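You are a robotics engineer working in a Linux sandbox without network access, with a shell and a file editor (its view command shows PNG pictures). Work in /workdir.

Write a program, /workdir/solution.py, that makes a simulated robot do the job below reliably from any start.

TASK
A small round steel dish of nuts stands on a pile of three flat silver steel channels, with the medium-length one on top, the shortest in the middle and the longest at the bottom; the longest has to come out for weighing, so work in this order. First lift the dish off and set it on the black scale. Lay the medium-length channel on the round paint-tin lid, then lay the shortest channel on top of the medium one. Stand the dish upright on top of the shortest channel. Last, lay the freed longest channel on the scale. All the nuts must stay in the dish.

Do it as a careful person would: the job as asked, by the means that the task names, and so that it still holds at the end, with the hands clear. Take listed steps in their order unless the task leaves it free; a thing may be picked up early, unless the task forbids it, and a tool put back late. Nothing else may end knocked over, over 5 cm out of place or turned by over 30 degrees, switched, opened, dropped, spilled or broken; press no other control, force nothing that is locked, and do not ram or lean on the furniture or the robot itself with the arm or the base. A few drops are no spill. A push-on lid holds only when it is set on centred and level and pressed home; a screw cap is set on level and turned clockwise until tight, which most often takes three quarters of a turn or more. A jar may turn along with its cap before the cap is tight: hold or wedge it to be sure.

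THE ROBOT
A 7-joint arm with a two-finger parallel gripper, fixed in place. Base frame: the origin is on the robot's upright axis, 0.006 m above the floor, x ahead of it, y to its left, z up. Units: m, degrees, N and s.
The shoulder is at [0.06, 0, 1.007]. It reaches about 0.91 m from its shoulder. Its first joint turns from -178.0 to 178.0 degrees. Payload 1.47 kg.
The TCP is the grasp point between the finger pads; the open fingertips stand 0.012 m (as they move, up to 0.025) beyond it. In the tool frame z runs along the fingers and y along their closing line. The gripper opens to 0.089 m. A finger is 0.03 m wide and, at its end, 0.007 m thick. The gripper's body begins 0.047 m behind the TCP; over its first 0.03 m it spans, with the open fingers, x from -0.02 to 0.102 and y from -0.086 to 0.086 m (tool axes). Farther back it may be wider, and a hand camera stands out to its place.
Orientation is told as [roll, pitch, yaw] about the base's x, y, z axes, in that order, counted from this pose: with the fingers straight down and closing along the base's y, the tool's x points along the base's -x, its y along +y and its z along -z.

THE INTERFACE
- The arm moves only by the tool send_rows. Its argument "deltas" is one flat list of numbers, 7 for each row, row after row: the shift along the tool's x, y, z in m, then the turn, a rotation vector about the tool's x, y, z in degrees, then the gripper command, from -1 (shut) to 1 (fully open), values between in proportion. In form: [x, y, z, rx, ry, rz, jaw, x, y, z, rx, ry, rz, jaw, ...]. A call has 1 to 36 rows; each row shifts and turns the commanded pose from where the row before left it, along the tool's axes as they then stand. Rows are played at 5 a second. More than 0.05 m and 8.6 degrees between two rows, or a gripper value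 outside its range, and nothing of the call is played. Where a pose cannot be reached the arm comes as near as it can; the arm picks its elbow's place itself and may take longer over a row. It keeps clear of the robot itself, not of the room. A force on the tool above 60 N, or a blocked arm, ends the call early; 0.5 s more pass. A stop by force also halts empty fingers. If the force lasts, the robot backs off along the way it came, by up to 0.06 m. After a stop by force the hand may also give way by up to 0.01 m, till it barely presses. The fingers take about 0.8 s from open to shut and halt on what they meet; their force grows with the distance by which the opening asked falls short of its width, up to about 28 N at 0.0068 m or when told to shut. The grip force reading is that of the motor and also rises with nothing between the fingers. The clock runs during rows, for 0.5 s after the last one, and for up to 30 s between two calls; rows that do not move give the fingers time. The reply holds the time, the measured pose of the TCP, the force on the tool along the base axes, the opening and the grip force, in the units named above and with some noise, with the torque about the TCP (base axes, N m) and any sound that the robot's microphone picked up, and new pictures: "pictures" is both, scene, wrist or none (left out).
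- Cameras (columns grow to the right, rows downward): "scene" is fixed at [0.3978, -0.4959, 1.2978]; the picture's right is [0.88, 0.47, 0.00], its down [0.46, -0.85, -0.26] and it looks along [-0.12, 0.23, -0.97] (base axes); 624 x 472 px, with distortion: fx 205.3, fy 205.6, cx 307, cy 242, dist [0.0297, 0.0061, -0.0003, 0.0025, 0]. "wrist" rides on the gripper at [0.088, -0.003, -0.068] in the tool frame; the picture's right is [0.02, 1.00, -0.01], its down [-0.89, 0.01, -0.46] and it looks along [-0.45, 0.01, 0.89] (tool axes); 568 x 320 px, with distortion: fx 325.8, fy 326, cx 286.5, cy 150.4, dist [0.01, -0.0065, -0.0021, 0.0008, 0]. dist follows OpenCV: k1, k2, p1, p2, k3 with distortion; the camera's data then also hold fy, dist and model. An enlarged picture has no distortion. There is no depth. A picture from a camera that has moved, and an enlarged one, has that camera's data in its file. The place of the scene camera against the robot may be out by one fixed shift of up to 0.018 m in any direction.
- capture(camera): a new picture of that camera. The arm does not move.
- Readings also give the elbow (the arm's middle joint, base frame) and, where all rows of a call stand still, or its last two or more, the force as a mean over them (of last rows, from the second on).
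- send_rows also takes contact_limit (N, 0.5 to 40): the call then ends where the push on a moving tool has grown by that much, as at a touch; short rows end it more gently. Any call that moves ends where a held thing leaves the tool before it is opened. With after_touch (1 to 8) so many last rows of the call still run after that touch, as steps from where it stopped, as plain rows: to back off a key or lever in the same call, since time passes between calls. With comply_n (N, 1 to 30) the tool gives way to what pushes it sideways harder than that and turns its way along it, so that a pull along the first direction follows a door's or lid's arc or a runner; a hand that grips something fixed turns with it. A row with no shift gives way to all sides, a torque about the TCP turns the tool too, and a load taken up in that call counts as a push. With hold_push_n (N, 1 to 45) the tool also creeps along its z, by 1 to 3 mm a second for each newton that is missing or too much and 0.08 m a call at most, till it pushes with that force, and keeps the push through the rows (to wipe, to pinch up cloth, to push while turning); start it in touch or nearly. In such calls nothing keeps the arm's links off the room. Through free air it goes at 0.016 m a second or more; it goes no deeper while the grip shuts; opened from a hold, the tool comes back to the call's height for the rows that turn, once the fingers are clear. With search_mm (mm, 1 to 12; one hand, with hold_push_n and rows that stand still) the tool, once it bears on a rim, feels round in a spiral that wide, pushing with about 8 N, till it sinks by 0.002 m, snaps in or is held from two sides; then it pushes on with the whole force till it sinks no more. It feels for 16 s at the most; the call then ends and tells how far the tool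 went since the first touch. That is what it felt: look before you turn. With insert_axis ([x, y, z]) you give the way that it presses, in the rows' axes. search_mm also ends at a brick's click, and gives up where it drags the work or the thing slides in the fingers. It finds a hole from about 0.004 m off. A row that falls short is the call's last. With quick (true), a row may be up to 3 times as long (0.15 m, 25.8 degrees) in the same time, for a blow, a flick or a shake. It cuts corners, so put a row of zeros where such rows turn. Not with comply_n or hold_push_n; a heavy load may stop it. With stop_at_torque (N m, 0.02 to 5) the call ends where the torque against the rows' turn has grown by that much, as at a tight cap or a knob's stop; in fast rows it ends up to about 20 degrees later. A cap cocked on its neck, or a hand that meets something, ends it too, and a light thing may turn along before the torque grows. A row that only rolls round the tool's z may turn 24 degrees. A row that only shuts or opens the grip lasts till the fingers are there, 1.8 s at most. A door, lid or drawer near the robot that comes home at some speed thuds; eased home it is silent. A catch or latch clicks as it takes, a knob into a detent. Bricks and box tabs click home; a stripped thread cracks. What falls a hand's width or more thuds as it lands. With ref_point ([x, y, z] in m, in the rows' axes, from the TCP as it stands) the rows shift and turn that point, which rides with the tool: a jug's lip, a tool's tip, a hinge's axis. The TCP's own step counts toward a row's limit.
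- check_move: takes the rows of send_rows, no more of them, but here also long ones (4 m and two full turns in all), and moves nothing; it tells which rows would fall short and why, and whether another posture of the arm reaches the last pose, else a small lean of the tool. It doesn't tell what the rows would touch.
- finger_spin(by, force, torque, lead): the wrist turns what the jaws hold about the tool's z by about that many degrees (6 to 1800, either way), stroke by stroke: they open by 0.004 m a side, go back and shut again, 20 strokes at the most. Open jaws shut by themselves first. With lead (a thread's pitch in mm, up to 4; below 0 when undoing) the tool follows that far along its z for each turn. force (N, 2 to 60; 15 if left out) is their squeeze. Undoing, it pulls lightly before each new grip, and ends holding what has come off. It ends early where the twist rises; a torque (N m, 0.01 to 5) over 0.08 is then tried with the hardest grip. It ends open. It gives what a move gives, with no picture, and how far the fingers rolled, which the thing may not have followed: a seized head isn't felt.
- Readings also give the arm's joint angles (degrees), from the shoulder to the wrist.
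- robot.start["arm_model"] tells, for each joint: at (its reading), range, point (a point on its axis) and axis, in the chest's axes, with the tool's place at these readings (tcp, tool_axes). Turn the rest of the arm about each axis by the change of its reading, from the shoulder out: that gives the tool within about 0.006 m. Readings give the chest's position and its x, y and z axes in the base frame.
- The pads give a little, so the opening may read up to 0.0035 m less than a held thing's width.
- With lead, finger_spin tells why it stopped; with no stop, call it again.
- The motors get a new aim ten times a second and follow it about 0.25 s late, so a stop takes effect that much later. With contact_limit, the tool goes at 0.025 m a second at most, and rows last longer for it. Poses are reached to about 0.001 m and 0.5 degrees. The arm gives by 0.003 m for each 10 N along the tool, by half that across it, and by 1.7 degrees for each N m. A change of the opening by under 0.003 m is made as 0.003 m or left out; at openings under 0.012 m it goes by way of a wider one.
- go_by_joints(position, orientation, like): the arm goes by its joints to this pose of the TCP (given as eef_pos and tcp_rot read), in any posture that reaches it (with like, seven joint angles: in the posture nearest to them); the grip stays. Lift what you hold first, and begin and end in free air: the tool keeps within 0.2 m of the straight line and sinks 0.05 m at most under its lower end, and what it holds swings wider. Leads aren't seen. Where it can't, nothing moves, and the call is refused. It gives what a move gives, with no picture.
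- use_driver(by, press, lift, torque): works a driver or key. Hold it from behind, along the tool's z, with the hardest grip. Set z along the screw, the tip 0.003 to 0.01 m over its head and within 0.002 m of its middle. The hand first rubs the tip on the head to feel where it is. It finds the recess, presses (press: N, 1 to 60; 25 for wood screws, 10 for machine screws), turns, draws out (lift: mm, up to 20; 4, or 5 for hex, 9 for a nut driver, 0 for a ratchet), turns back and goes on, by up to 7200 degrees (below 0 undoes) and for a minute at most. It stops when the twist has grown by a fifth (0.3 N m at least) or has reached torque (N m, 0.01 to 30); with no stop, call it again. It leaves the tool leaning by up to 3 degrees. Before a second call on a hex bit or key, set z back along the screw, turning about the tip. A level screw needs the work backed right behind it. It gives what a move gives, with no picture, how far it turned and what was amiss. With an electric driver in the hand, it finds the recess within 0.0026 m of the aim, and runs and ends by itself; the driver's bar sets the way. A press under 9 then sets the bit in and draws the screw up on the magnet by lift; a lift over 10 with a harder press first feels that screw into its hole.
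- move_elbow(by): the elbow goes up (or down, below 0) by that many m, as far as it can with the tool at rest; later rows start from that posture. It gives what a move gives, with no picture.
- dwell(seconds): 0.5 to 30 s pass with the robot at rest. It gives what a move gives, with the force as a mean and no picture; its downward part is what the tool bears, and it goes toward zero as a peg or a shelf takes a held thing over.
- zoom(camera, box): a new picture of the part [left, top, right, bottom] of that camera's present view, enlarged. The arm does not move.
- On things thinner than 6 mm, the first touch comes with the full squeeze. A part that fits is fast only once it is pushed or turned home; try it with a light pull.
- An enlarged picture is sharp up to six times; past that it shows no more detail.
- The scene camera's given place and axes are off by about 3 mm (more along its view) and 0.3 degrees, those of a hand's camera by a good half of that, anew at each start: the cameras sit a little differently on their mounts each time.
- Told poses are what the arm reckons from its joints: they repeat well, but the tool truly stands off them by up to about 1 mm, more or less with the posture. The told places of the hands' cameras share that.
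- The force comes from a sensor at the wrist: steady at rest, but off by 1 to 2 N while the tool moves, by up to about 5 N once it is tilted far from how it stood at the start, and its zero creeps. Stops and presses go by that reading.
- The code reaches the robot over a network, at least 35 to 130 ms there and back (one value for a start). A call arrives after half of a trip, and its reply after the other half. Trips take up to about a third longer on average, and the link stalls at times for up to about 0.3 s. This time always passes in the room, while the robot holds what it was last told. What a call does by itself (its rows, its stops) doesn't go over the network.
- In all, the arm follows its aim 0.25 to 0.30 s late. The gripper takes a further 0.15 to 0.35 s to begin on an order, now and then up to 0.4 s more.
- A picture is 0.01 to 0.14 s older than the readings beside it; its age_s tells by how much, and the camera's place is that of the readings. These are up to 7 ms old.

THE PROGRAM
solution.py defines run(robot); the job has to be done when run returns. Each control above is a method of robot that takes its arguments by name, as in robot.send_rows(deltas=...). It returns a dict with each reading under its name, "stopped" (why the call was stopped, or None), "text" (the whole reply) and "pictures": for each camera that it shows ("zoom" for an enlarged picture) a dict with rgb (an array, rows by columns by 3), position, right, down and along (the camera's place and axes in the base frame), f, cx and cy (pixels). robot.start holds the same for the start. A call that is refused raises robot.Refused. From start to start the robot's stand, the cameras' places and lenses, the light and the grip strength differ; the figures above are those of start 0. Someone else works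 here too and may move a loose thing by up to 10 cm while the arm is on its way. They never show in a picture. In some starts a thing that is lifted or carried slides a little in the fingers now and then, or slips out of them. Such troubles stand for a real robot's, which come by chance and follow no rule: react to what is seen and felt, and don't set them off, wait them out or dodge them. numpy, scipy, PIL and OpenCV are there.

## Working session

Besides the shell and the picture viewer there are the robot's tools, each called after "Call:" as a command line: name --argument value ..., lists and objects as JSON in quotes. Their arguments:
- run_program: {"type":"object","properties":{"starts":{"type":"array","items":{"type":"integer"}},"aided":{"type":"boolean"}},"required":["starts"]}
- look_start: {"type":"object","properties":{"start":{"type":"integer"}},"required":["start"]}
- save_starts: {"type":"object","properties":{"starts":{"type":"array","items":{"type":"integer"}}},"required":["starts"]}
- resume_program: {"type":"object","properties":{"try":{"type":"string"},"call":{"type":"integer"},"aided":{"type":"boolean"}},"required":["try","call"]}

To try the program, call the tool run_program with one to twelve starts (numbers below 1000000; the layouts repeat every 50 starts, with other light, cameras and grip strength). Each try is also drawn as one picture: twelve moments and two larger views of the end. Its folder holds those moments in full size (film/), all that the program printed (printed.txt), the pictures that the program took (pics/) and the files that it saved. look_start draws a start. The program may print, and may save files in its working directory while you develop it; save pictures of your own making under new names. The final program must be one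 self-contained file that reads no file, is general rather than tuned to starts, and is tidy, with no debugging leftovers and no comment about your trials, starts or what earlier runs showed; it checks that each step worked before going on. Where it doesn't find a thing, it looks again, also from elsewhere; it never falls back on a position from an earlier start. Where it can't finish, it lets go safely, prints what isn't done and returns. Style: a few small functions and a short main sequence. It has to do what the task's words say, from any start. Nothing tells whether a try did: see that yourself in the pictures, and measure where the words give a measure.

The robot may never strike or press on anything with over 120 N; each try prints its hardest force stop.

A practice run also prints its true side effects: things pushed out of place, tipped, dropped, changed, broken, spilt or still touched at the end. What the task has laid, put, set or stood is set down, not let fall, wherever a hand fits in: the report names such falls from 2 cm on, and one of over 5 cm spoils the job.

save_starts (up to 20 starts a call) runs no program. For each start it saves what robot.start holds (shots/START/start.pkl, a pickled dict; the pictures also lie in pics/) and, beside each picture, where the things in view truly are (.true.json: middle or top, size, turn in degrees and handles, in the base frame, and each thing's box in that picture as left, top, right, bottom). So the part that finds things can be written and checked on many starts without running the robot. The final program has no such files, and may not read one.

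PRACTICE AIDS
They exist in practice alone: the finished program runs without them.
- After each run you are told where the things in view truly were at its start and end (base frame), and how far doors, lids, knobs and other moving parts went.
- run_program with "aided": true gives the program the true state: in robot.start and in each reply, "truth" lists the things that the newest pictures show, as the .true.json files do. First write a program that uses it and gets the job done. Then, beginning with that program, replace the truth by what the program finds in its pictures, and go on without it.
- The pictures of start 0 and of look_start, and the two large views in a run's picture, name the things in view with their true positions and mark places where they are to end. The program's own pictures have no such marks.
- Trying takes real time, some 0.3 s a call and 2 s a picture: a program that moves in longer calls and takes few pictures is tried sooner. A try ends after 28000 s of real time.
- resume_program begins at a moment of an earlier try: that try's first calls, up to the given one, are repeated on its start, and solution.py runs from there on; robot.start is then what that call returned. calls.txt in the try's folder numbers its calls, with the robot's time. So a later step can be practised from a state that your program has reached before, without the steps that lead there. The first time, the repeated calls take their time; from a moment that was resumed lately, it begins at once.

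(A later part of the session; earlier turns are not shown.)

```bash
cd /workdir && wc -l core.py tail.py && cat core.py
```

```text
  492 core.py
   66 tail.py
  558 total
"""Restack a dish of nuts and two channels on a tin lid, then weigh the longest channel.

Things are found by fitting their outlines to the edges in pictures: roughly with the
scene camera, exactly with pairs of wrist pictures. The last millimetres of height are felt.
"""
from dataclasses import dataclass

import cv2
import numpy as np
from scipy import fft, ndimage
from scipy.optimize import least_squares
from scipy.spatial.transform import Rotation

UP = np.array([0.0, 0.0, 1.0])
FINGERS_DOWN = np.diag([-1.0, 1.0, -1.0])
SHOULDER = np.array([0.06, 0.0])
FULL_OPENING = 0.089
FINGERTIP = 0.0245        # how far nearly shut fingertips stand beyond the TCP
BENCH_GUESS = 0.76        # only seeds the first search; the height is then measured
CHANNEL_WIDTH = 0.037
CHANNEL_LEAN = 20         # a hand that leans along the channel reaches farther
FLOOR_RADIUS, RIM_RADIUS, RIM_HEIGHT, WALL_SLOPE = 0.0443, 0.0548, 0.025, 22
CLEARANCE = 0.025         # room kept under a load
GOOD_FIT = 0.6
ATTEMPTS = 5

# A pose is [x, y, z, roll, pitch, yaw, size]; these tell how far a fit may stray in each.
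FREE = np.array([0.05, 0.05, 0.015, 0.05, 0.05, 0.5, 0.03])
AT_HEIGHT = np.array([0.05, 0.05, 0.001, 0.005, 0.005, 0.5, 0.03])
IN_PLACE = np.array([0.01, 0.01, 0.001, 0.005, 0.005, 0.05, 0.003])
IN_HAND = np.array([0.005, 0.005, 0.008, 0.03, 0.05, 0.02, 0.003])


class Mishap(Exception):
    """A move went wrong; its step can be tried again."""


class GiveUp(Exception):
    """The job cannot be finished."""


# ---------------------------------------------------------------- the things

def circle(x, radius, weight, bright=True):
    """Outline rows: x, y, the direction towards the brighter side, weight."""
    count = max(12, int(2 * np.pi * radius / 0.003))
    angles = np.linspace(0, 2 * np.pi, count, endpoint=False)
    out = np.c_[np.cos(angles), np.sin(angles)]
    return np.c_[[x, 0] + radius * out, -out if bright else out, np.full(count, weight / count)]


def rectangle(y, length, width, weight, bright=True, corner=0.002):
    rows = []
    for out in np.array([[0, 1], [0, -1], [1, 0], [-1, 0]]):
        across, span = (width, length) if out[1] else (length, width)
        steps = np.linspace(corner - span / 2, span / 2 - corner, int(span / 0.003))
        rows += [[*([0, y] + out * across / 2 + step * out[::-1]), *(-out if bright else out),
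                  weight / 4 / len(steps)] for step in steps]
    return np.array(rows)


@dataclass(eq=False)
class Thing:
    name: str
    kind: str
    outline: np.ndarray       # edges of the face on which other things lie
    height: float             # of that face above the thing's foot
    pose: np.ndarray = None   # of that face, as last seen or left

    @property
    def middle(self):
        return self.pose[:3]

    def covers(self, point):
        local = Rotation.from_euler("xyz", self.pose[3:6]).inv().apply(point - self.middle)
        return np.all(abs(local) < [*self.outline[:, :2].max(0), 0.009])

    def hull(self):
        face = posed(self.outline, self.pose)[0] - self.middle
        top = face * RIM_RADIUS / FLOOR_RADIUS + RIM_HEIGHT * UP if self.kind == "dish" else face
        return self.middle + np.vstack([top, face - self.height * UP])


def channel(name, length, holes):
    edges = [circle(x, 0.006, 0.3 / len(holes), bright=False) for x in holes]
    return Thing(name, "channel", np.vstack(edges + [rectangle(0, length, CHANNEL_WIDTH, 0.7)]), 0.016)


def catalogue():
    case = rectangle(-0.018, 0.17, 0.22, 0.7, bright=False, corner=0.02)
    display = rectangle(-0.1042, 0.061, 0.0245, 0.3)
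    return (Thing("scale", "scale", np.vstack([case, display]), 0.018),
            Thing("lid", "lid", circle(0, 0.0792, 1), 0.007),
            Thing("dish", "dish", circle(0, FLOOR_RADIUS, 1), 0.004),
            channel("shortest channel", 0.094, [-0.007]),
            channel("medium channel", 0.167, [-0.0442, 0.0312]),
            channel("longest channel", 0.233, [-0.0767, -0.0015, 0.0738]))


def posed(outline, pose):
    """An outline's points and their directions in the base frame."""
    axes = Rotation.from_euler("xyz", pose[3:6]).as_matrix()[:, :2].T
    return pose[:3] + pose[6] * outline[:, :2] @ axes, outline[:, 2:4] @ axes


def apart(a, b):
    return np.hypot(a[0] - b[0], a[1] - b[1])


def bearing(point):
    return np.degrees(np.arctan2(point[1] - SHOULDER[1], point[0] - SHOULDER[0]))


# ---------------------------------------------------------------- seeing

class View:
    """A picture's log brightness, read at points in space; NaN where they are out of sight."""

    def __init__(self, picture):
        self.picture, self.eye = picture, np.asarray(picture["position"])
        grey = picture["rgb"].astype(np.float32) @ np.float32([0, 0.3, 0.7])
        self.image = np.log(cv2.GaussianBlur(grey, (0, 0), 0.6) + 20)

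    def blank_out(self, bodies):
        hidden = np.zeros(self.image.shape, np.uint8)
        for body in bodies:
            corners = self.project(body).clip(-5000, 5000).astype(np.int32)
            cv2.fillConvexPoly(hidden, cv2.convexHull(corners), 1)
        self.image[cv2.dilate(hidden, np.ones((9, 9))) > 0] = np.nan
        return self

    def project(self, points):
        cam = self.picture
        local = (points - self.eye) @ np.array([cam["right"], cam["down"], cam["along"]]).T
        x, y = np.moveaxis(local[..., :2] / np.maximum(local[..., 2:], 1e-3), -1, 0)
        k1, k2, p1, p2, k3 = cam.get("dist", np.zeros(5))
        near = x * x + y * y < 4
        r = (x * x + y * y) * near
        gain = 1 + r * (k1 + r * (k2 + r * k3)) + 2 * (p1 * y + p2 * x) * near
        return np.stack([cam["f"] * (x * gain + p2 * r) + cam["cx"],
                         cam.get("fy", cam["f"]) * (y * gain + p1 * r) + cam["cy"]], -1)

    def sample(self, points):
        column, row = np.moveaxis(self.project(points), -1, 0)
        return ndimage.map_coordinates(self.image, [row, column], order=1, cval=np.nan)

    def contrast(self, points, normals, shifts):
        """The step in brightness across an outline, at each shift from it; a reversed one counts less."""
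        pixel = np.linalg.norm(points.mean(0) - self.eye) / self.picture["f"]
        half = 0.9 * max(pixel, 0.001) * normals[:, None]
        at = points[:, None] + shifts[:, None] * normals[:, None]
        steps = self.sample(at + half) - self.sample(at - half)
        steady = ndimage.median_filter(np.nan_to_num(steps), (5, 1))
        return np.where(np.isnan(steps), np.nan, np.maximum(steady, -0.4 * steady))


def rough_poses(thing, views, middle, radius, cell=0.002, count=4):
    """Level poses at the height of middle where edges run most like the thing's outline."""
    size = fft.next_fast_len(int(2 * (radius + 0.13) / cell))
    x, y = (np.indices((2 * size, 2 * size)) - size) * cell / 2
    edges = 0
    for view in views:
        plan = ndimage.gaussian_filter(view.sample(middle + np.dstack([x, y, 0 * x])), 1, truncate=2)
        gx, gy = np.nan_to_num(np.gradient(plan[::2, ::2]))
        edges = edges + (gx + 1j * gy) ** 2 / (gx ** 2 + gy ** 2 + 0.03 ** 2)
    spectrum = fft.fft2(ndimage.gaussian_filter(edges, 0.7).astype(np.complex64))
    best, best_yaw = np.full((size, size), -np.inf), np.zeros((size, size))
    for yaw in [0] if thing.kind in ("dish", "lid") else np.radians(np.arange(0, 360, 4)):
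        points, normals = posed(thing.outline, np.array([0, 0, 0, 0, 0, yaw, 1]))
        stencil = np.zeros((size, size), np.complex64)
        np.add.at(stencil, tuple(np.rint(points[:, :2] / cell).astype(int).T),
                  thing.outline[:, 4] * (normals[:, 0] + 1j * normals[:, 1]) ** 2)
        score = fft.ifft2(spectrum * fft.fft2(stencil).conj()).real
        best_yaw[score > best] = yaw
        best = np.maximum(best, score)
    x, y = x[::2, ::2], y[::2, ::2]
    peaks = (best == ndimage.maximum_filter(best, 7)) & (np.hypot(x, y) < radius)
    ranked = np.c_[x[peaks], y[peaks], best_yaw[peaks]][np.argsort(-best[peaks])]
    return [np.r_[middle + [dx, dy, 0], 0, 0, yaw, 1] for dx, dy, yaw in ranked[:count]]


def fit(thing, views, start, slack):
    """Pull the outline onto nearby edges. Gives the share that lies on an edge, and the pose."""
    weights, change = thing.outline[:, 4], np.zeros(7)
    for reach in (0.006, 0.004, 0.002, 0.0015):
        points, normals = posed(thing.outline, start + change * slack)
        shifts = np.linspace(-reach, reach, 25)
        sightings = []
        for view in views:
            steps = np.nan_to_num(view.contrast(points, normals, shifts))
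            shift = shifts[(np.sqrt(steps) * (1 - 0.3 * (shifts / reach) ** 2)).argmax(1)]
            trust = weights * np.tanh(steps.max(1) / 0.1) * (abs(shift) < reach)
            rays = points + shift[:, None] * normals - view.eye
            sightings.append((view.eye, rays / rays[:, 2:], np.sqrt(60 * trust)))

        def misses(trial):
            moved, result = posed(thing.outline, start + trial * slack)[0], [trial]
            for eye, rays, trust in sightings:
                miss = ((eye + rays * (moved[:, 2:] - eye[2]) - moved) * normals).sum(1) * 3 / reach
                result.append(trust * miss / (1 + miss ** 2) ** 0.35)
            return np.concatenate(result)

        change = least_squares(misses, change, max_nfev=12).x
    pose = start + change * slack
    steps = np.array([view.contrast(*posed(thing.outline, pose), np.zeros(1))[:, 0] for view in views])
    in_sight = (weights * np.isfinite(steps)).sum()
    return np.nansum(weights * np.tanh(steps / 0.06)) / max(in_sight, 0.3 * len(views) ** 2), pose


def recognise(thing, views, spot, radius, levels, rivals=()):
    """The thing's pose within radius of spot, near one of the levels, or None if it is not seen.

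    A match that lies on one of the rivals is a part of that rival.
    """
    fits = [fit(thing, views, pose, FREE) for level in levels
            for pose in rough_poses(thing, views, np.r_[spot[:2], level], radius)]
    fits = [(score, pose) for score, pose in fits
            if score > GOOD_FIT and apart(pose, spot) < radius and min(abs(pose[2] - levels)) < 0.008
            and not any(rival.covers(pose[:3]) for rival in rivals)]
    return max(fits, key=lambda result: result[0])[1] if fits else None


# ---------------------------------------------------------------- the arm

def hand(roll, pitch, yaw):
    return Rotation.from_euler("xyz", [roll, pitch, yaw], degrees=True).as_matrix() @ FINGERS_DOWN


class Arm:
    """Moves the hand to poses in the base frame and keeps track of the commanded one."""

    def __init__(self, robot):
        self.robot, self.reply, self.jaw = robot, robot.start, 1.0
        self.at, self.axes = self.measured()
        camera = robot.start["pictures"]["wrist"]
        self.eye = (camera["position"] - self.at) @ self.axes
        self.gaze = camera["along"] @ self.axes

    def measured(self):
        return np.array(self.reply["eef_pos"]), hand(*self.reply["tcp_rot"])

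    def holding(self):
        return self.jaw == -1 and self.reply["opening"] > 0.0015

    def move(self, goal, axes=None, speed=0.2, feel=None, rest=0):
        """Go straight to a pose. With feel (N), stop at a touch and tell whether there was one."""
        axes = self.axes if axes is None else axes
        shift, turn = goal - self.at, Rotation.from_matrix(self.axes.T @ axes).as_rotvec(degrees=True)
        count = int(max(np.linalg.norm(shift) * 5 / speed, np.linalg.norm(turn) / 8)) + 1
        rows = [[*shift @ self.axes @ Rotation.from_rotvec(turn * i / count, degrees=True).as_matrix() / count,
                 *turn / count, self.jaw] for i in range(count)] + [[0] * 6 + [self.jaw]] * rest
        options = {"contact_limit": feel} if feel else {}
        for first in range(0, len(rows), 36):
            self.reply = self.robot.send_rows(deltas=np.ravel(rows[first:first + 36]).tolist(), **options)
            stop = self.reply["stopped"]
            if stop and feel and "as was asked" in stop:
                self.at = self.at + shift * ((self.measured()[0] - self.at) @ shift) / (shift @ shift)
                return True
            if stop or "out of reach" in self.reply["text"]:
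                self.at, self.axes = self.measured()
                raise Mishap(stop or "a pose was out of reach")
        self.at, self.axes = goal, axes
        return False

    def swing(self, goal, roll, pitch, yaw):
        """Go through free air by the joints, which also brings the elbow back up."""
        like = np.array([bearing(goal), 25, 0, 80, 0, 75 + pitch, bearing(goal) + 180 - yaw])
        self.reply = self.robot.go_by_joints(position=goal.tolist(), like=like.tolist(),
                                             orientation=[roll, pitch, (yaw + 180) % 360 - 180])
        self.at, self.axes = self.measured()
        if self.reply["stopped"]:
            raise Mishap(self.reply["stopped"])

    def open_to(self, width, wait=True):
        self.jaw = 2 * width / FULL_OPENING - 1
        if wait:
            self.move(self.at, rest=1)

    def view(self, *bodies):
        """A wrist picture, taken at rest, with the fingers and the given bodies blanked out."""
        self.reply = self.robot.send_rows(deltas=[0] * 6 + [self.jaw], pictures="wrist")
        at, axes = self.measured()
        tip = 0.013 if self.jaw == 1 else FINGERTIP
        finger = np.array([[x, self.reply["opening"] / 2 + y, z] for x in (-0.016, 0.016) for y, z in
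                           ((0, tip), (0.008, tip), (0.025, tip - 0.035), (0.04, -0.047), (0, -0.047))])
        fingers = [at + (finger * [1, side, 1]) @ axes.T for side in (-1, 1)]
        return View(self.reply["pictures"]["wrist"]).blank_out([*fingers, *bodies])

    def survey(self, spot):
        """Two wrist pictures of a spot, from either side."""
        spot = np.r_[SHOULDER + (spot[:2] - SHOULDER) * min(1, 0.76 / apart(spot, SHOULDER)), spot[2]]
        yaw, views = bearing(spot) + 180, []
        self.open_to(FULL_OPENING, wait=False)
        for roll, pitch in ((-23, 45), (23, 23)):
            axes = hand(roll, pitch, yaw)
            self.swing(spot - axes @ (self.eye + 0.29 * self.gaze + [0.02, 0, 0]), roll, pitch, yaw)
            views.append(self.view())
        return views


# ---------------------------------------------------------------- the work

class Bench:
    """Finds the things and moves them onto one another."""

    def __init__(self, robot, pile):
        self.robot, self.arm, self.things, self.top = robot, Arm(robot), pile, BENCH_GUESS
        self.pile = list(pile)
        self.overview = View(robot.start["pictures"]["scene"])

    def places(self, thing):
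        """Where to look for a thing, the likeliest place first."""
        level = self.top + thing.height + (0.048 if thing.kind == "dish" else 0)
        middle = np.r_[SHOULDER, level]

        def sightings(count):
            poses = rough_poses(thing, [self.overview], middle, 0.9, cell=0.003, count=12)
            return [pose[:3] for pose in poses if apart(pose, SHOULDER) > 0.42][:count]

        expected = sightings(1) if thing.pose is None else [thing.middle]
        yield from expected
        self.arm.swing(np.r_[SHOULDER + [-0.1, -0.38], self.top + 0.28], 0, 0, 75)
        self.overview = View(self.robot.capture(camera="scene")["pictures"]["scene"])
        yield from sightings(2)
        for spot in expected:
            yield from spot + np.array([[0.12, 0, 0], [0, 0.12, 0], [-0.12, 0, 0], [0, -0.12, 0]])

    def find(self, thing):
        """Measure the thing's pose. Gives the pictures that show it."""
        rivals = [other for other in self.things
                  if other is not thing and other.kind == thing.kind and other.pose is not None]
        levels = self.top + np.arange(thing.height - 0.01, 0.07, 0.01)
        for spot in self.places(thing):
            views = self.arm.survey(spot)
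            pose = recognise(thing, views, spot, 0.02, spot[2:], rivals)
            if pose is None:
                pose = recognise(thing, views, spot, 0.14, levels, rivals)
            if pose is not None and apart(pose, spot) > 0.04:
                views = self.arm.survey(pose[:3])
                pose = recognise(thing, views, pose[:3], 0.02, pose[2:3], rivals)
            if pose is not None:
                thing.pose = pose
                if thing.kind == "scale":
                    self.top = pose[2] - thing.height
                return views
        raise GiveUp(f"the {thing.name} is not to be seen")

    def stands(self, stack):
        """Look whether the stack's last thing lies level over its first, and as high as it should."""
        base, *upper = stack
        views = self.find(stack[-1])
        if not upper:
            return True
        due = upper[-1].middle - UP * sum(thing.height for thing in upper)
        views = [view.blank_out([thing.hull() for thing in upper]) for view in views]
        return recognise(base, views, due, 0.02, due[2:]) is not None and np.hypot(*upper[-1].pose[3:5]) < 0.12

    def grasp_dish(self, dish):
        """Straddle the near wall with the fingers along its slope."""
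        arm, angles = self.arm, (-WALL_SLOPE, 0, bearing(dish.middle) + 90)
        axes = hand(*angles)
        rim = dish.middle + dish.pose[6] * (RIM_RADIUS * hand(0, 0, angles[2])[:, 1] + RIM_HEIGHT * UP)
        grip = rim + (0.017 - FINGERTIP) * axes[:, 2]
        arm.open_to(0.028, wait=False)
        arm.move(grip - 0.03 * axes[:, 2] + 0.05 * UP, axes)
        self.confirm(dish)
        arm.move(grip - 0.03 * axes[:, 2], speed=0.1)
        arm.move(grip, speed=0.015, feel=4)
        if np.linalg.norm(arm.at - grip) > 0.007:
            raise Mishap("the fingers met the dish too early")
        arm.open_to(0)
        if not 0.0015 < arm.reply["opening"] < 0.012:
            raise Mishap("the fingers missed the dish's wall")
        return angles

    def grasp_channel(self, bar):
        """Feel for the channel's top, then take its sides just short of whatever lies under it."""
        arm, radial = self.arm, bearing(bar.middle) + 180
        angles = (0, CHANNEL_LEAN, radial + (np.degrees(bar.pose[5]) - radial + 125) % 180 - 125)
        axes = hand(*angles)
        on_top = bar.middle - axes @ [-0.007, 0, FINGERTIP] + 0.003 * UP
        arm.open_to(0.022, wait=False)
        arm.move(on_top + 0.07 * UP, axes)
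        self.confirm(bar)
        arm.move(on_top + 0.012 * UP, speed=0.1)
        if not arm.move(on_top - 0.01 * UP, speed=0.008, feel=3):
            raise Mishap(f"the {bar.name} was not felt where it was seen")
        felt = arm.at
        arm.move(felt + 0.003 * UP)
        arm.open_to(0.058)
        arm.move(felt - (bar.height * bar.pose[6] - 0.0015) * UP, speed=0.015, feel=4)
        if felt[2] - arm.at[2] < 0.009:
            raise Mishap(f"the fingers found no room beside the {bar.name}")
        arm.open_to(0)
        if abs(arm.reply["opening"] - CHANNEL_WIDTH) > 0.006:
            raise Mishap(f"the fingers missed the {bar.name}'s sides")
        bar.pose[:3] -= axes[:, 1] * ((bar.middle - arm.at) @ axes[:, 1])
        return angles

    def confirm(self, thing, *bodies):
        """A last look from close by, in case the thing was moved while the arm was on its way."""
        score, pose = fit(thing, [self.arm.view(*bodies)], thing.pose, IN_PLACE)
        if score < 0.4:
            raise Mishap(f"the {thing.name} is no longer where it was")
        return pose

    def carry(self, thing, support, angles):
        """Take the held thing over its support and lower it until that bears it."""
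        arm, (roll, pitch, yaw), radial = self.arm, angles, bearing(support.middle) + 180
        if thing.kind == "dish":
            new_yaw = radial - 90
        elif support.kind == "lid" or support.kind == "scale" and apart(support.middle, SHOULDER) > 0.705:
            new_yaw = radial
        else:
            new_yaw = radial + (np.degrees(support.pose[5]) - radial + 125) % 180 - 125
        axes, in_hand = hand(roll, pitch, new_yaw), (thing.middle - arm.at) @ arm.axes
        goal = support.middle + thing.height * UP - axes @ in_hand
        height = max(arm.at[2], goal[2]) + CLEARANCE
        try:
            arm.move(np.r_[arm.at[:2], height], speed=0.05)
            arm.move(np.r_[goal[:2], height] - 0.04 * hand(0, 0, new_yaw)[:, 0], axes, speed=0.12)
        finally:
            thing.pose[:3] = arm.at + arm.axes @ in_hand
            thing.pose[3:6] = 0, 0, thing.pose[5] + np.radians(arm.reply["tcp_rot"][2] - yaw)
        if thing.kind == "channel":
            score, pose = fit(thing, [arm.view()], thing.pose, IN_HAND)
            if score > 0.5:
                thing.pose = pose
        offset = thing.middle - arm.measured()[0]
        goal = self.confirm(support, thing.hull())[:3] + thing.height * UP - offset
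        thing.pose[:3] = goal + offset
        arm.move(goal + 0.018 * UP, speed=0.08)
        if not arm.move(goal - 0.008 * UP, speed=0.008, feel=3):
            raise Mishap(f"the {support.name} was not felt under the {thing.name}")

    def let_go(self):
        """Open the fingers a little, draw them out along their length and rise into free air."""
        arm = self.arm
        if arm.jaw == -1:
            arm.open_to(min(arm.reply["opening"] + 0.021, FULL_OPENING))
        if arm.at[2] < self.top + 0.15:
            arm.move(arm.at - 0.025 * arm.axes[:, 2], speed=0.05)
            arm.move(np.r_[arm.at[:2] + 0.05 * (SHOULDER - arm.at[:2]), self.top + 0.17])

    def transfer(self, thing, support):
        arm = self.arm
        if thing in self.pile:
            for upper, lower in zip(self.pile, self.pile[1:]):
                lower.pose = np.r_[upper.middle - upper.height * UP, 0, 0, upper.pose[5], 1]
            self.pile.remove(thing)
        try:
            angles = self.grasp_dish(thing) if thing.kind == "dish" else self.grasp_channel(thing)
            origin, pose = arm.at, thing.pose.copy()
            try:
                self.carry(thing, support, angles)
            except Mishap:
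                if arm.holding():
                    height = max(arm.at[2], origin[2]) + CLEARANCE
                    arm.move(np.r_[arm.at[:2], height], speed=0.05)
                    arm.move(np.r_[origin[:2], height], hand(*angles), speed=0.12)
                    thing.pose = pose
                    arm.move(origin - (pose[2] - self.top) * UP, speed=0.012, feel=3)
                raise
        finally:
            self.let_go()

    def build(self, stack):
        """Put the stack's last thing on the others, until a look shows that it lies well."""
        *under, thing = stack
        for _ in range(ATTEMPTS):
            try:
                if not self.stands(under):
                    self.build(under)
                self.find(thing)
                self.transfer(thing, under[-1])
                if self.stands(stack):
                    return
            except (Mishap, self.robot.Refused) as mishap:
                print(f"Moving the {thing.name}: {mishap}")
        raise GiveUp(f"the {thing.name} does not lie well after {ATTEMPTS} attempts")


def run(robot):
    scale, lid, dish, shortest, medium, longest = catalogue()
    bench = Bench(robot, pile=[dish, medium, shortest, longest])
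    steps = [[scale, dish], [lid, medium], [lid, medium, shortest], [lid, medium, shortest, dish], [scale, longest]]
    try:
        while steps:
            bench.build(steps[0])
            steps.pop(0)
    except GiveUp as reason:
        print(f"Stopped: {reason}. Not done:", ", ".join(f"{s[-1].name} onto {s[-2].name}" for s in steps))
```

```bash
cd /workdir && cat tail.py && cat ed.py && cat recm.py && ls runs
```

```text
# ======================= practice-only wrapper
import pickle, time
_SHORT = {'scale':'scale','lid':'lid','dish':'dish','shortest channel':'S','medium channel':'M','longest channel':'L'}
_DZ = dict(M=.008, S=.008, L=.008, dish=-0.0105, lid=0.003, scale=0)
_T = {}; _rec = []; _log = open('log.txt', 'w'); _st = {'t':0,'n':0,'seen':[]}
def _p(*a): print(f"{_st['t']:6.1f} #{_st['n']}", *a, file=_log, flush=True)
def _truth(r):
    if 't' in r: _st['t'] = r['t']
    if 'opening' in r: _st['r'] = r
    _st['prev'] = _st['seen']; _st['seen'] = []
    for t in r.get('truth', []):
        n = {'nut dish':'dish','parts scale pan':'scale','paint tin lid':'lid'}.get(t['name'])
        if t['name']=='punched channel': n = 'S' if t['size'][0]<0.13 else 'M' if t['size'][0]<0.2 else 'L'
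        if n:
            new = np.array([*(np.array(t.get('centre', t.get('top')))+[0,0,_DZ[n]]), t.get('tilt',0), 0, np.radians(t['yaw']), 1])
            if n in _st['prev'] and np.linalg.norm(new[:3]-_T[n][:3])>0.004 and apart(new, _st['r']['eef_pos'])>0.07: _p('!!MOVED', n, np.round(1000*(new-_T[n])[:3]), 'tilt', new[3])
            _T[n] = new; _st['seen'].append(n)
def _err(n, pose):
    if pose is None: return '!!None'
    s = f"tilt {np.degrees(np.hypot(*pose[3:5])):.1f} size {pose[6]:.3f}"
    if n not in _st['seen']: return f"at {np.round(pose[:3],4)} yaw {np.degrees(pose[5]):.1f} "+s
    e = 1000*(pose-_T[n])[:3]
    return f"err {np.round(e,1)} dyaw {(np.degrees(pose[5]-_T[n][5])+90)%360-90 if n not in ('lid','dish') else 0:.1f} {s} (true tilt {_T[n][3]:.0f})" + (' !!' if np.linalg.norm(e)>8 else '')
class _Spy:
    def __init__(s, robot): s._r = robot; s.start = robot.start; s.Refused = robot.Refused; _truth(robot.start)
    def __getattr__(s, name):
        def call(**kw):
            try: r = getattr(s._r, name)(**kw)
            except s.Refused as e: _p('!!refused', name, kw, e); raise
            _st['n'] += 1; _truth(r)
            if r.get('stopped') and 'as was asked' in r['stopped']: _p('touch', r['eef_pos'], r['wrist_force'], r['opening'])
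            extra = [l for l in r['text'].split('\n') if l.split(':')[0] not in ('t','eef_pos','tcp_rot','wrist_force','mean force','wrist_torque','opening','grip_force','joint angles','elbow',"joints allow a turn about the tool's z of",'chest position','chest axes') and 'as much as was asked' not in l]
            if extra and name not in ('zoom','capture'): _p('!!' if name=='send_rows' else '', name, str(extra)[:200], r.get('joint angles'))
            return r
        return call
def _pack(views): return [dict(picture=v.picture, nan=np.packbits(np.isnan(v.image))) for v in views]
_recognise, _fit, _run, _stands = recognise, fit, run, Bench.stands
_scores = []
def recognise(thing, views, *a, **k):
    n = _SHORT[thing.name]; t0 = time.process_time(); _scores.clear()
    pose = _recognise(thing, views, *a, **k)
    ref = pose if pose is not None else _T.get(n, np.zeros(3))
    good = max([s for s,p in _scores if np.linalg.norm((p-ref)[:3])<0.008], default=0); bad = max([s for s,p in _scores if np.linalg.norm((p-ref)[:3])>=0.008], default=0)
    _p('recognise', n, f'{good:.2f}/{bad:.2f}', _err(n, pose), f'{time.process_time()-t0:.1f}s')
    _rec.append(dict(what='recognise', n=n, views=_pack(views), args=[np.array(x) for x in a[:3]], rivals={_SHORT[x.name]:x.pose.copy() for x in (a[3] if len(a)>3 else [])}, T=dict(_T), seen=list(_st['seen']), pose=None if pose is None else pose.copy(), t=_st['t']))
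    return pose
def fit(thing, views, start, slack):
    score, pose = _fit(thing, views, start, slack); n = _SHORT[thing.name]
    _scores.append((score, pose))
    if slack is IN_HAND or slack is IN_PLACE:
        what = 'hand' if slack is IN_HAND else 'confirm'
        _p(what, n, f'{score:.2f}', _err(n, pose), 'shift', np.round(1000*(pose-start)[:3],1))
        _rec.append(dict(what=what, n=n, views=_pack(views), start=start.copy(), T=dict(_T), seen=list(_st['seen']), pose=pose.copy(), t=_st['t']))
    return score, pose
def _stands2(self, stack):
    ok = _stands(self, stack); ns = [_SHORT[t.name] for t in stack]
    if len(ns)>1: _p('stands' if ok else '!!stands NOT', ns, *(['true offset', np.round(1000*(_T[ns[-1]]-_T[ns[-2]])[:3]), 'tilt', _T[ns[-1]][3]] if ns[-1] in _st['seen'] and ns[-2] in _st['seen'] else []))
    return ok
Bench.stands = _stands2
def run(robot):
    try: _run(_Spy(robot))
    finally:
        _s = _Spy(robot); _st['seen'] = []; _s.zoom(camera='wrist', box=[0,300,20,320]); _p('END')
        pickle.dump(_rec, open('rec.pkl','wb'))
import re
def sub(a,b,f='core.py'):
    s=open(f).read(); assert s.count(a)==1,(s.count(a),a); open(f,'w').write(s.replace(a,b))
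def between(a,b,new,f='core.py'):
    s=open(f).read(); assert s.count(a)==1,(s.count(a),a); i=s.index(a); j=s.index(b,i+len(a)) if b else len(s); open(f,'w').write(s[:i]+new+s[j:])
import pickle,sys,numpy as np,cv2,core
TH=dict(zip(('scale','lid','dish','S','M','L'),core.catalogue()))
def views(r):
    out=[]
    for v in r['views']:
        w=core.View(v['picture']); w.image[np.unpackbits(v['nan'])[:w.image.size].reshape(w.image.shape)>0]=np.nan; out.append(w)
    return out
if __name__=='__main__':
    sc=float(sys.argv[1]); cols=int(sys.argv[2]); ims=[]
    for a in sys.argv[3:]:
        d,ts=a.split(':'); R=pickle.load(open(f'runs/{d}/rec.pkl','rb'))
        for t in ts.split(','):
            rs=[r for r in R if abs(r['t']-float(t))<0.05]
            for k,v in enumerate(views(rs[0])):
                im=v.picture['rgb'].copy(); m=np.isnan(v.image); im[m]=im[m]*0.75+[0,0,60]
                for r in rs:
                    if r['pose'] is not None:
                        for p in v.project(core.posed(TH[r['n']].outline,r['pose'])[0]): cv2.circle(im,tuple(np.rint(p).clip(-999,9999).astype(int)),1,(255,0,0),-1)
                im=cv2.resize(im,(int(568*sc),int(320*sc)),interpolation=cv2.INTER_AREA); cv2.putText(im,f"{d} {t} {rs[-1]['n']}",(3,12),0,0.4,(255,255,0)); ims.append(im)
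    while len(ims)%cols: ims.append(ims[0]*0)
    cv2.imwrite('m.png',np.vstack([np.hstack(ims[i:i+cols]) for i in range(0,len(ims),cols)])[...,::-1])
002_start0
003_start0
004_start0
005_start0
006_start1
006_start10
006_start11
006_start12
006_start2
006_start3
006_start4
006_start5
006_start6
006_start7
006_start8
006_start9
007_start7
008_start11
008_start13
008_start18
008_start19
008_start58
008_start9
```

```bash
cd /workdir && cut -c1-170 runs/008_start9/log.txt; python3 - <<'E'
import pickle
s=pickle.load(open('shots/0/start.pkl','rb'))
print(s.keys()); import json; print(s['arm_model'])
E
```

```text
  11.5 #4 recognise scale 0.99/0.00 err [ 0.6  0.7 -1.8] dyaw -0.6 tilt 0.8 size 0.992 (true tilt 0) 0.1s
  20.5 #8 recognise dish 1.00/0.36 err [ 1.   1.6 -1.8] dyaw 0.0 tilt 0.6 size 1.001 (true tilt 0) 0.1s
  24.5 #10 confirm dish 0.98 err [ 1.9 -1.  -2.8] dyaw 0.0 tilt 0.3 size 0.999 (true tilt 0) shift [ 0.9 -2.6 -1. ]
  35.2 #16 confirm scale 1.00 err [ 1.7 -0.5 -2.2] dyaw -0.6 tilt 0.3 size 0.991 (true tilt 0) shift [ 1.1 -1.2 -0.4]
  40.1 #18 touch [0.5891, -0.3275, 0.8116] [-0.1, -0.2, 0.9] 0.0057
  55.2 #25 recognise dish 0.99/0.00 err [ 0.5  0.1 -3. ] dyaw 0.0 tilt 2.9 size 1.013 (true tilt 0) 0.0s
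  55.2 #25 recognise scale 0.97/0.00 err [ 0.6  0.9 -1.7] dyaw -0.6 tilt 0.7 size 0.991 (true tilt 0) 0.1s
  55.2 #25 stands ['scale', 'dish'] true offset [1. 1. 4.] tilt 0.0
  64.2 #29 recognise lid 0.97/0.00 err [ 0.2  1.  -4.4] dyaw 0.0 tilt 4.7 size 0.998 (true tilt 2) 0.1s
  72.8 #33 recognise M 0.89/0.70 err [ 1.   1.4 -0.8] dyaw -0.3 tilt 0.9 size 0.993 (true tilt 0) 0.1s
  76.7 #35 confirm M 0.88 err [ 0.4 -1.8 -1. ] dyaw -0.4 tilt 0.8 size 0.992 (true tilt 0) shift [-0.6 -3.2 -0.3]
  80.6 #37 touch [0.4406, -0.5023, 0.8346] [-0.4, 0.4, 1.1] 0.022
  91.9 #44 hand M 0.95 err [ 1.8  0.6 -1.9] dyaw -0.3 tilt 0.7 size 0.993 (true tilt 0) shift [ 2.2 -1.2 -8.2]
  92.8 #45 confirm lid 0.72 err [-0.3 -0.3 -5.1] dyaw 0.0 tilt 4.8 size 0.997 (true tilt 2) shift [-0.5 -1.2 -0.6]
  97.3 #47 touch [0.2823, -0.6739, 0.8055] [0.0, 0.0, 0.7] 0.0369
 110.4 #54 recognise M 0.90/0.55 err [ 0.8  1.  -1. ] dyaw -0.6 tilt 2.1 size 0.999 (true tilt 2) 0.1s
 110.4 #54 recognise lid 1.00/0.00 err [0.5 1.1 0.2] dyaw 0.0 tilt 1.9 size 0.997 (true tilt 2) 0.0s
 110.4 #54 stands ['lid', 'M'] true offset [-2. -2. 16.] tilt 2.0
 118.9 #58 recognise M 0.90/0.55 err [ 0.9  0.7 -0.8] dyaw -0.5 tilt 2.0 size 0.997 (true tilt 2) 0.2s
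 118.9 #58 recognise lid 0.99/0.00 err [0.6 1.1 0.4] dyaw 0.0 tilt 2.0 size 0.999 (true tilt 2) 0.1s
 118.9 #58 stands ['lid', 'M'] true offset [-2. -2. 16.] tilt 2.0
 127.9 #62 recognise S 0.91/0.66 err [ 1.1  1.2 -1. ] dyaw -0.1 tilt 0.9 size 0.991 (true tilt 0) 0.1s
 131.7 #64 confirm S 0.91 err [ 1.1 -1.5 -1.4] dyaw -0.3 tilt 0.8 size 0.990 (true tilt 0) shift [-0.  -2.7 -0.4]
 135.7 #66 touch [0.4402, -0.5024, 0.8184] [-0.1, 0.4, 1.0] 0.0224
 147.2 #73 hand S 0.89 err [ 1.4  0.7 -4.2] dyaw -0.8 tilt 1.2 size 0.991 (true tilt 0) shift [ 1.2  0.1 -2.4]
 148.1 #74 confirm M 0.90 err [ 0.5  1.2 -1.4] dyaw -0.1 tilt 1.9 size 0.996 (true tilt 2) shift [-0.4  0.5 -0.6]
 153.6 #76 touch [0.2806, -0.674, 0.813] [0.0, 0.2, 1.0] 0.0369
 166.6 #83 recognise S 0.74/0.48 err [ 0.6  1.3 -0.6] dyaw -0.1 tilt 2.2 size 0.995 (true tilt 2) 0.1s
 166.6 #83 recognise lid 0.99/0.00 err [0.9 0.8 0.8] dyaw 0.0 tilt 1.8 size 0.999 (true tilt 2) 0.0s
 166.6 #83 stands ['lid', 'M', 'S'] true offset [-2.  0. 16.] tilt 2.0
 175.0 #87 recognise S 0.76/0.49 err [ 0.6  1.1 -0.6] dyaw -0.1 tilt 2.0 size 0.994 (true tilt 2) 0.1s
 175.0 #87 recognise lid 0.99/0.00 err [0.9 0.7 0.9] dyaw 0.0 tilt 1.9 size 0.999 (true tilt 2) 0.0s
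 175.0 #87 stands ['lid', 'M', 'S'] true offset [-2.  0. 16.] tilt 2.0
 183.9 #91 recognise dish 0.96/0.00 err [ 0.5 -0.1 -2.9] dyaw 0.0 tilt 3.2 size 1.014 (true tilt 0) 0.0s
 188.1 #93 confirm dish 0.99 err [ 2.9 -1.7 -4.3] dyaw 0.0 tilt 2.7 size 1.012 (true tilt 0) shift [ 2.5 -1.6 -1.4]
 200.7 #99 confirm S 0.85 err [-0.1 -0.8 -0.7] dyaw 0.1 tilt 2.0 size 0.994 (true tilt 2) shift [-0.7 -1.9 -0. ]
 205.7 #101 touch [0.2658, -0.6212, 0.8308] [-0.3, 0.1, 0.8] 0.0061
 219.8 #108 recognise dish 1.00/0.00 err [ 1.  -0.1 -2. ] dyaw 0.0 tilt 1.7 size 1.001 (true tilt 2) 0.0s
 219.8 #108 recognise lid 0.74/0.00 err [1.1 0.5 0.1] dyaw 0.0 tilt 3.6 size 1.002 (true tilt 2) 0.0s
 219.8 #108 stands ['lid', 'M', 'S', 'dish']
 228.5 #112 recognise scale 0.99/0.00 err [ 0.7  0.8 -1.9] dyaw -0.6 tilt 0.7 size 0.992 (true tilt 0) 0.1s
 237.7 #116 recognise L 0.99/0.00 err [1.  1.4 0. ] dyaw -0.5 tilt 0.6 size 0.991 (true tilt 0) 0.1s
 241.6 #118 confirm L 1.00 err [ 0.7 -1.6 -0.1] dyaw -0.3 tilt 0.5 size 0.991 (true tilt 0) shift [-0.3 -3.1 -0.1]
 245.7 #120 touch [0.4401, -0.5029, 0.8027] [-0.2, 0.1, 0.8] 0.0217
 257.4 #127 hand L 1.00 err [ 1.3 -0.6 -2.2] dyaw -0.6 tilt 0.1 size 0.991 (true tilt 0) shift [ 0.7 -1.5 -3.3]
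 258.4 #128 confirm scale 0.97 err [ 1.9 -0.7 -2.2] dyaw -0.3 tilt 0.5 size 0.991 (true tilt 0) shift [ 1.2 -1.5 -0.3]
 263.3 #130 touch [0.6368, -0.3531, 0.806] [0.4, -0.3, 0.2] 0.0369
 278.0 #137 recognise L 0.99/0.00 err [-0.3  0.7  0. ] dyaw -0.5 tilt 0.7 size 0.992 (true tilt 0) 0.1s
 278.0 #137 recognise scale 0.98/0.00 err [ 0.8  0.7 -2. ] dyaw -0.6 tilt 0.8 size 0.992 (true tilt 0) 0.1s
 278.0 #137 stands ['scale', 'L'] true offset [ 0.  0. 16.] tilt 0.0
   0.0 #137 !!MOVED dish [154. 168.   7.] tilt 0.0
   0.0 #137 !!MOVED M [154. 172.  23.] tilt 0.0
   0.0 #137 !!MOVED S [156. 172.  -9.] tilt 0.0
   0.0 #137 !!MOVED L [-198. -150.  -18.] tilt 0.0
   0.0 #138 END
dict_keys(['stopped', 'text', 't', 'eef_pos', 'tcp_rot', 'wrist_force', 'wrist_torque', 'opening', 'grip_force', 'joint angles', 'elbow', 'chest position', 'chest axes', 'pictures', 'arm_model'])
{'at': [-77.78, -20.62, 0.22, 123.48, 0.09, 77.14, 102.37], 'range': [[-175.0, 175.0], [-116.0, 118.0], [-175.0, 175.0], [-3.0, 181.0], [-175.0, 175.0], [-95.0, 178.0], [-175.0, 175.0]], 'point': [[0.06, 0.0, 0.0], [0.06, 0.0, 0.0], [0.0382, 0.1009, 0.2742], [0.0488, 0.0529, 0.2927], [0.1243, -0.29, 0.2921], [0.1243, -0.29, 0.2921], [0.1407, -0.3643, 0.1951]], 'axis': [[0.0, 0.0, 1.0], [0.9773, 0.2117, 0.0], [-0.0746, 0.3443, 0.9359], [0.9766, 0.2152, -0.0014], [0.2096, -0.9521, -0.2225], [0.9766, 0.2149, 0.0001], [0.0001, 0.0, -1.0]], 'slides': [False, False, False, False, False, False, False], 'tcp': [0.1407, -0.3643, 0.0453], 'tool_axes': [[-1.0, -0.0007, -0.0001], [-0.0007, 1.0, 0.0], [0.0001, 0.0, -1.0]]}
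```

```bash
cd /workdir && ls shots/13 shots/13/pics runs/008_start19 runs/008_start19/film; nproc; cat mont.py shotm.py
```

```text
runs/008_start19:
calls.txt
film
film.png
log.txt
pics
printed.txt
rec.pkl
solution.py

runs/008_start19/film:
00_0s.png
01_22s.png
02_44s.png
03_70s.png
04_94s.png
05_122s.png
06_155s.png
07_194s.png
08_243s.png
09_306s.png
10_383s.png
11_458s.png

shots/13:
pics
start.pkl

shots/13/pics:
000_scene.json
000_scene.png
000_scene.true.json
000_wrist.json
000_wrist.png
000_wrist.true.json
2
import sys
from PIL import Image, ImageDraw
out=sys.argv[1]; cols=int(sys.argv[2]); fs=sys.argv[3:]
ims=[Image.open(f).convert('RGB') for f in fs]
w=max(i.width for i in ims); h=max(i.height for i in ims)
M=Image.new('RGB',(w*cols,h*((len(ims)+cols-1)//cols)))
for k,i in enumerate(ims):
    ImageDraw.Draw(i).text((3,3),'/'.join(fs[k].split('/')[-3:]),fill=(255,255,0))
    M.paste(i,(k%cols*w,k//cols*h))
M.save(out)
import pickle,sys,numpy as np,cv2
S=pickle.load(open(sys.argv[1]+'/shots.pkl','rb')); cam=sys.argv[2]; sc=float(sys.argv[3]); cols=int(sys.argv[4])
idx=eval(sys.argv[5]) if len(sys.argv)>5 else range(len(S))
ims=[]
for i in idx:
    im=cv2.resize(S[i]['pics'][cam]['rgb'],None,fx=sc,fy=sc,interpolation=cv2.INTER_AREA).copy()
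    cv2.putText(im,f"{i} {S[i]['tag']}",(3,12),0,0.4,(255,255,0)); ims.append(im)
while len(ims)%cols: ims.append(ims[0]*0)
cv2.imwrite('m.png',np.vstack([np.hstack(ims[i:i+cols]) for i in range(0,len(ims),cols)])[...,::-1])
```

```bash
cd /workdir && python3 mont.py m.png 2 shots/13/pics/000_scene.png shots/19/pics/000_scene.png shots/0/pics/000_scene.png shots/8/pics/000_scene.png; python3 - <<'E'
import json
for t in json.load(open('shots/13/pics/000_scene.true.json')): print(str(t)[:200])
E
```

```text
time_s
things
```

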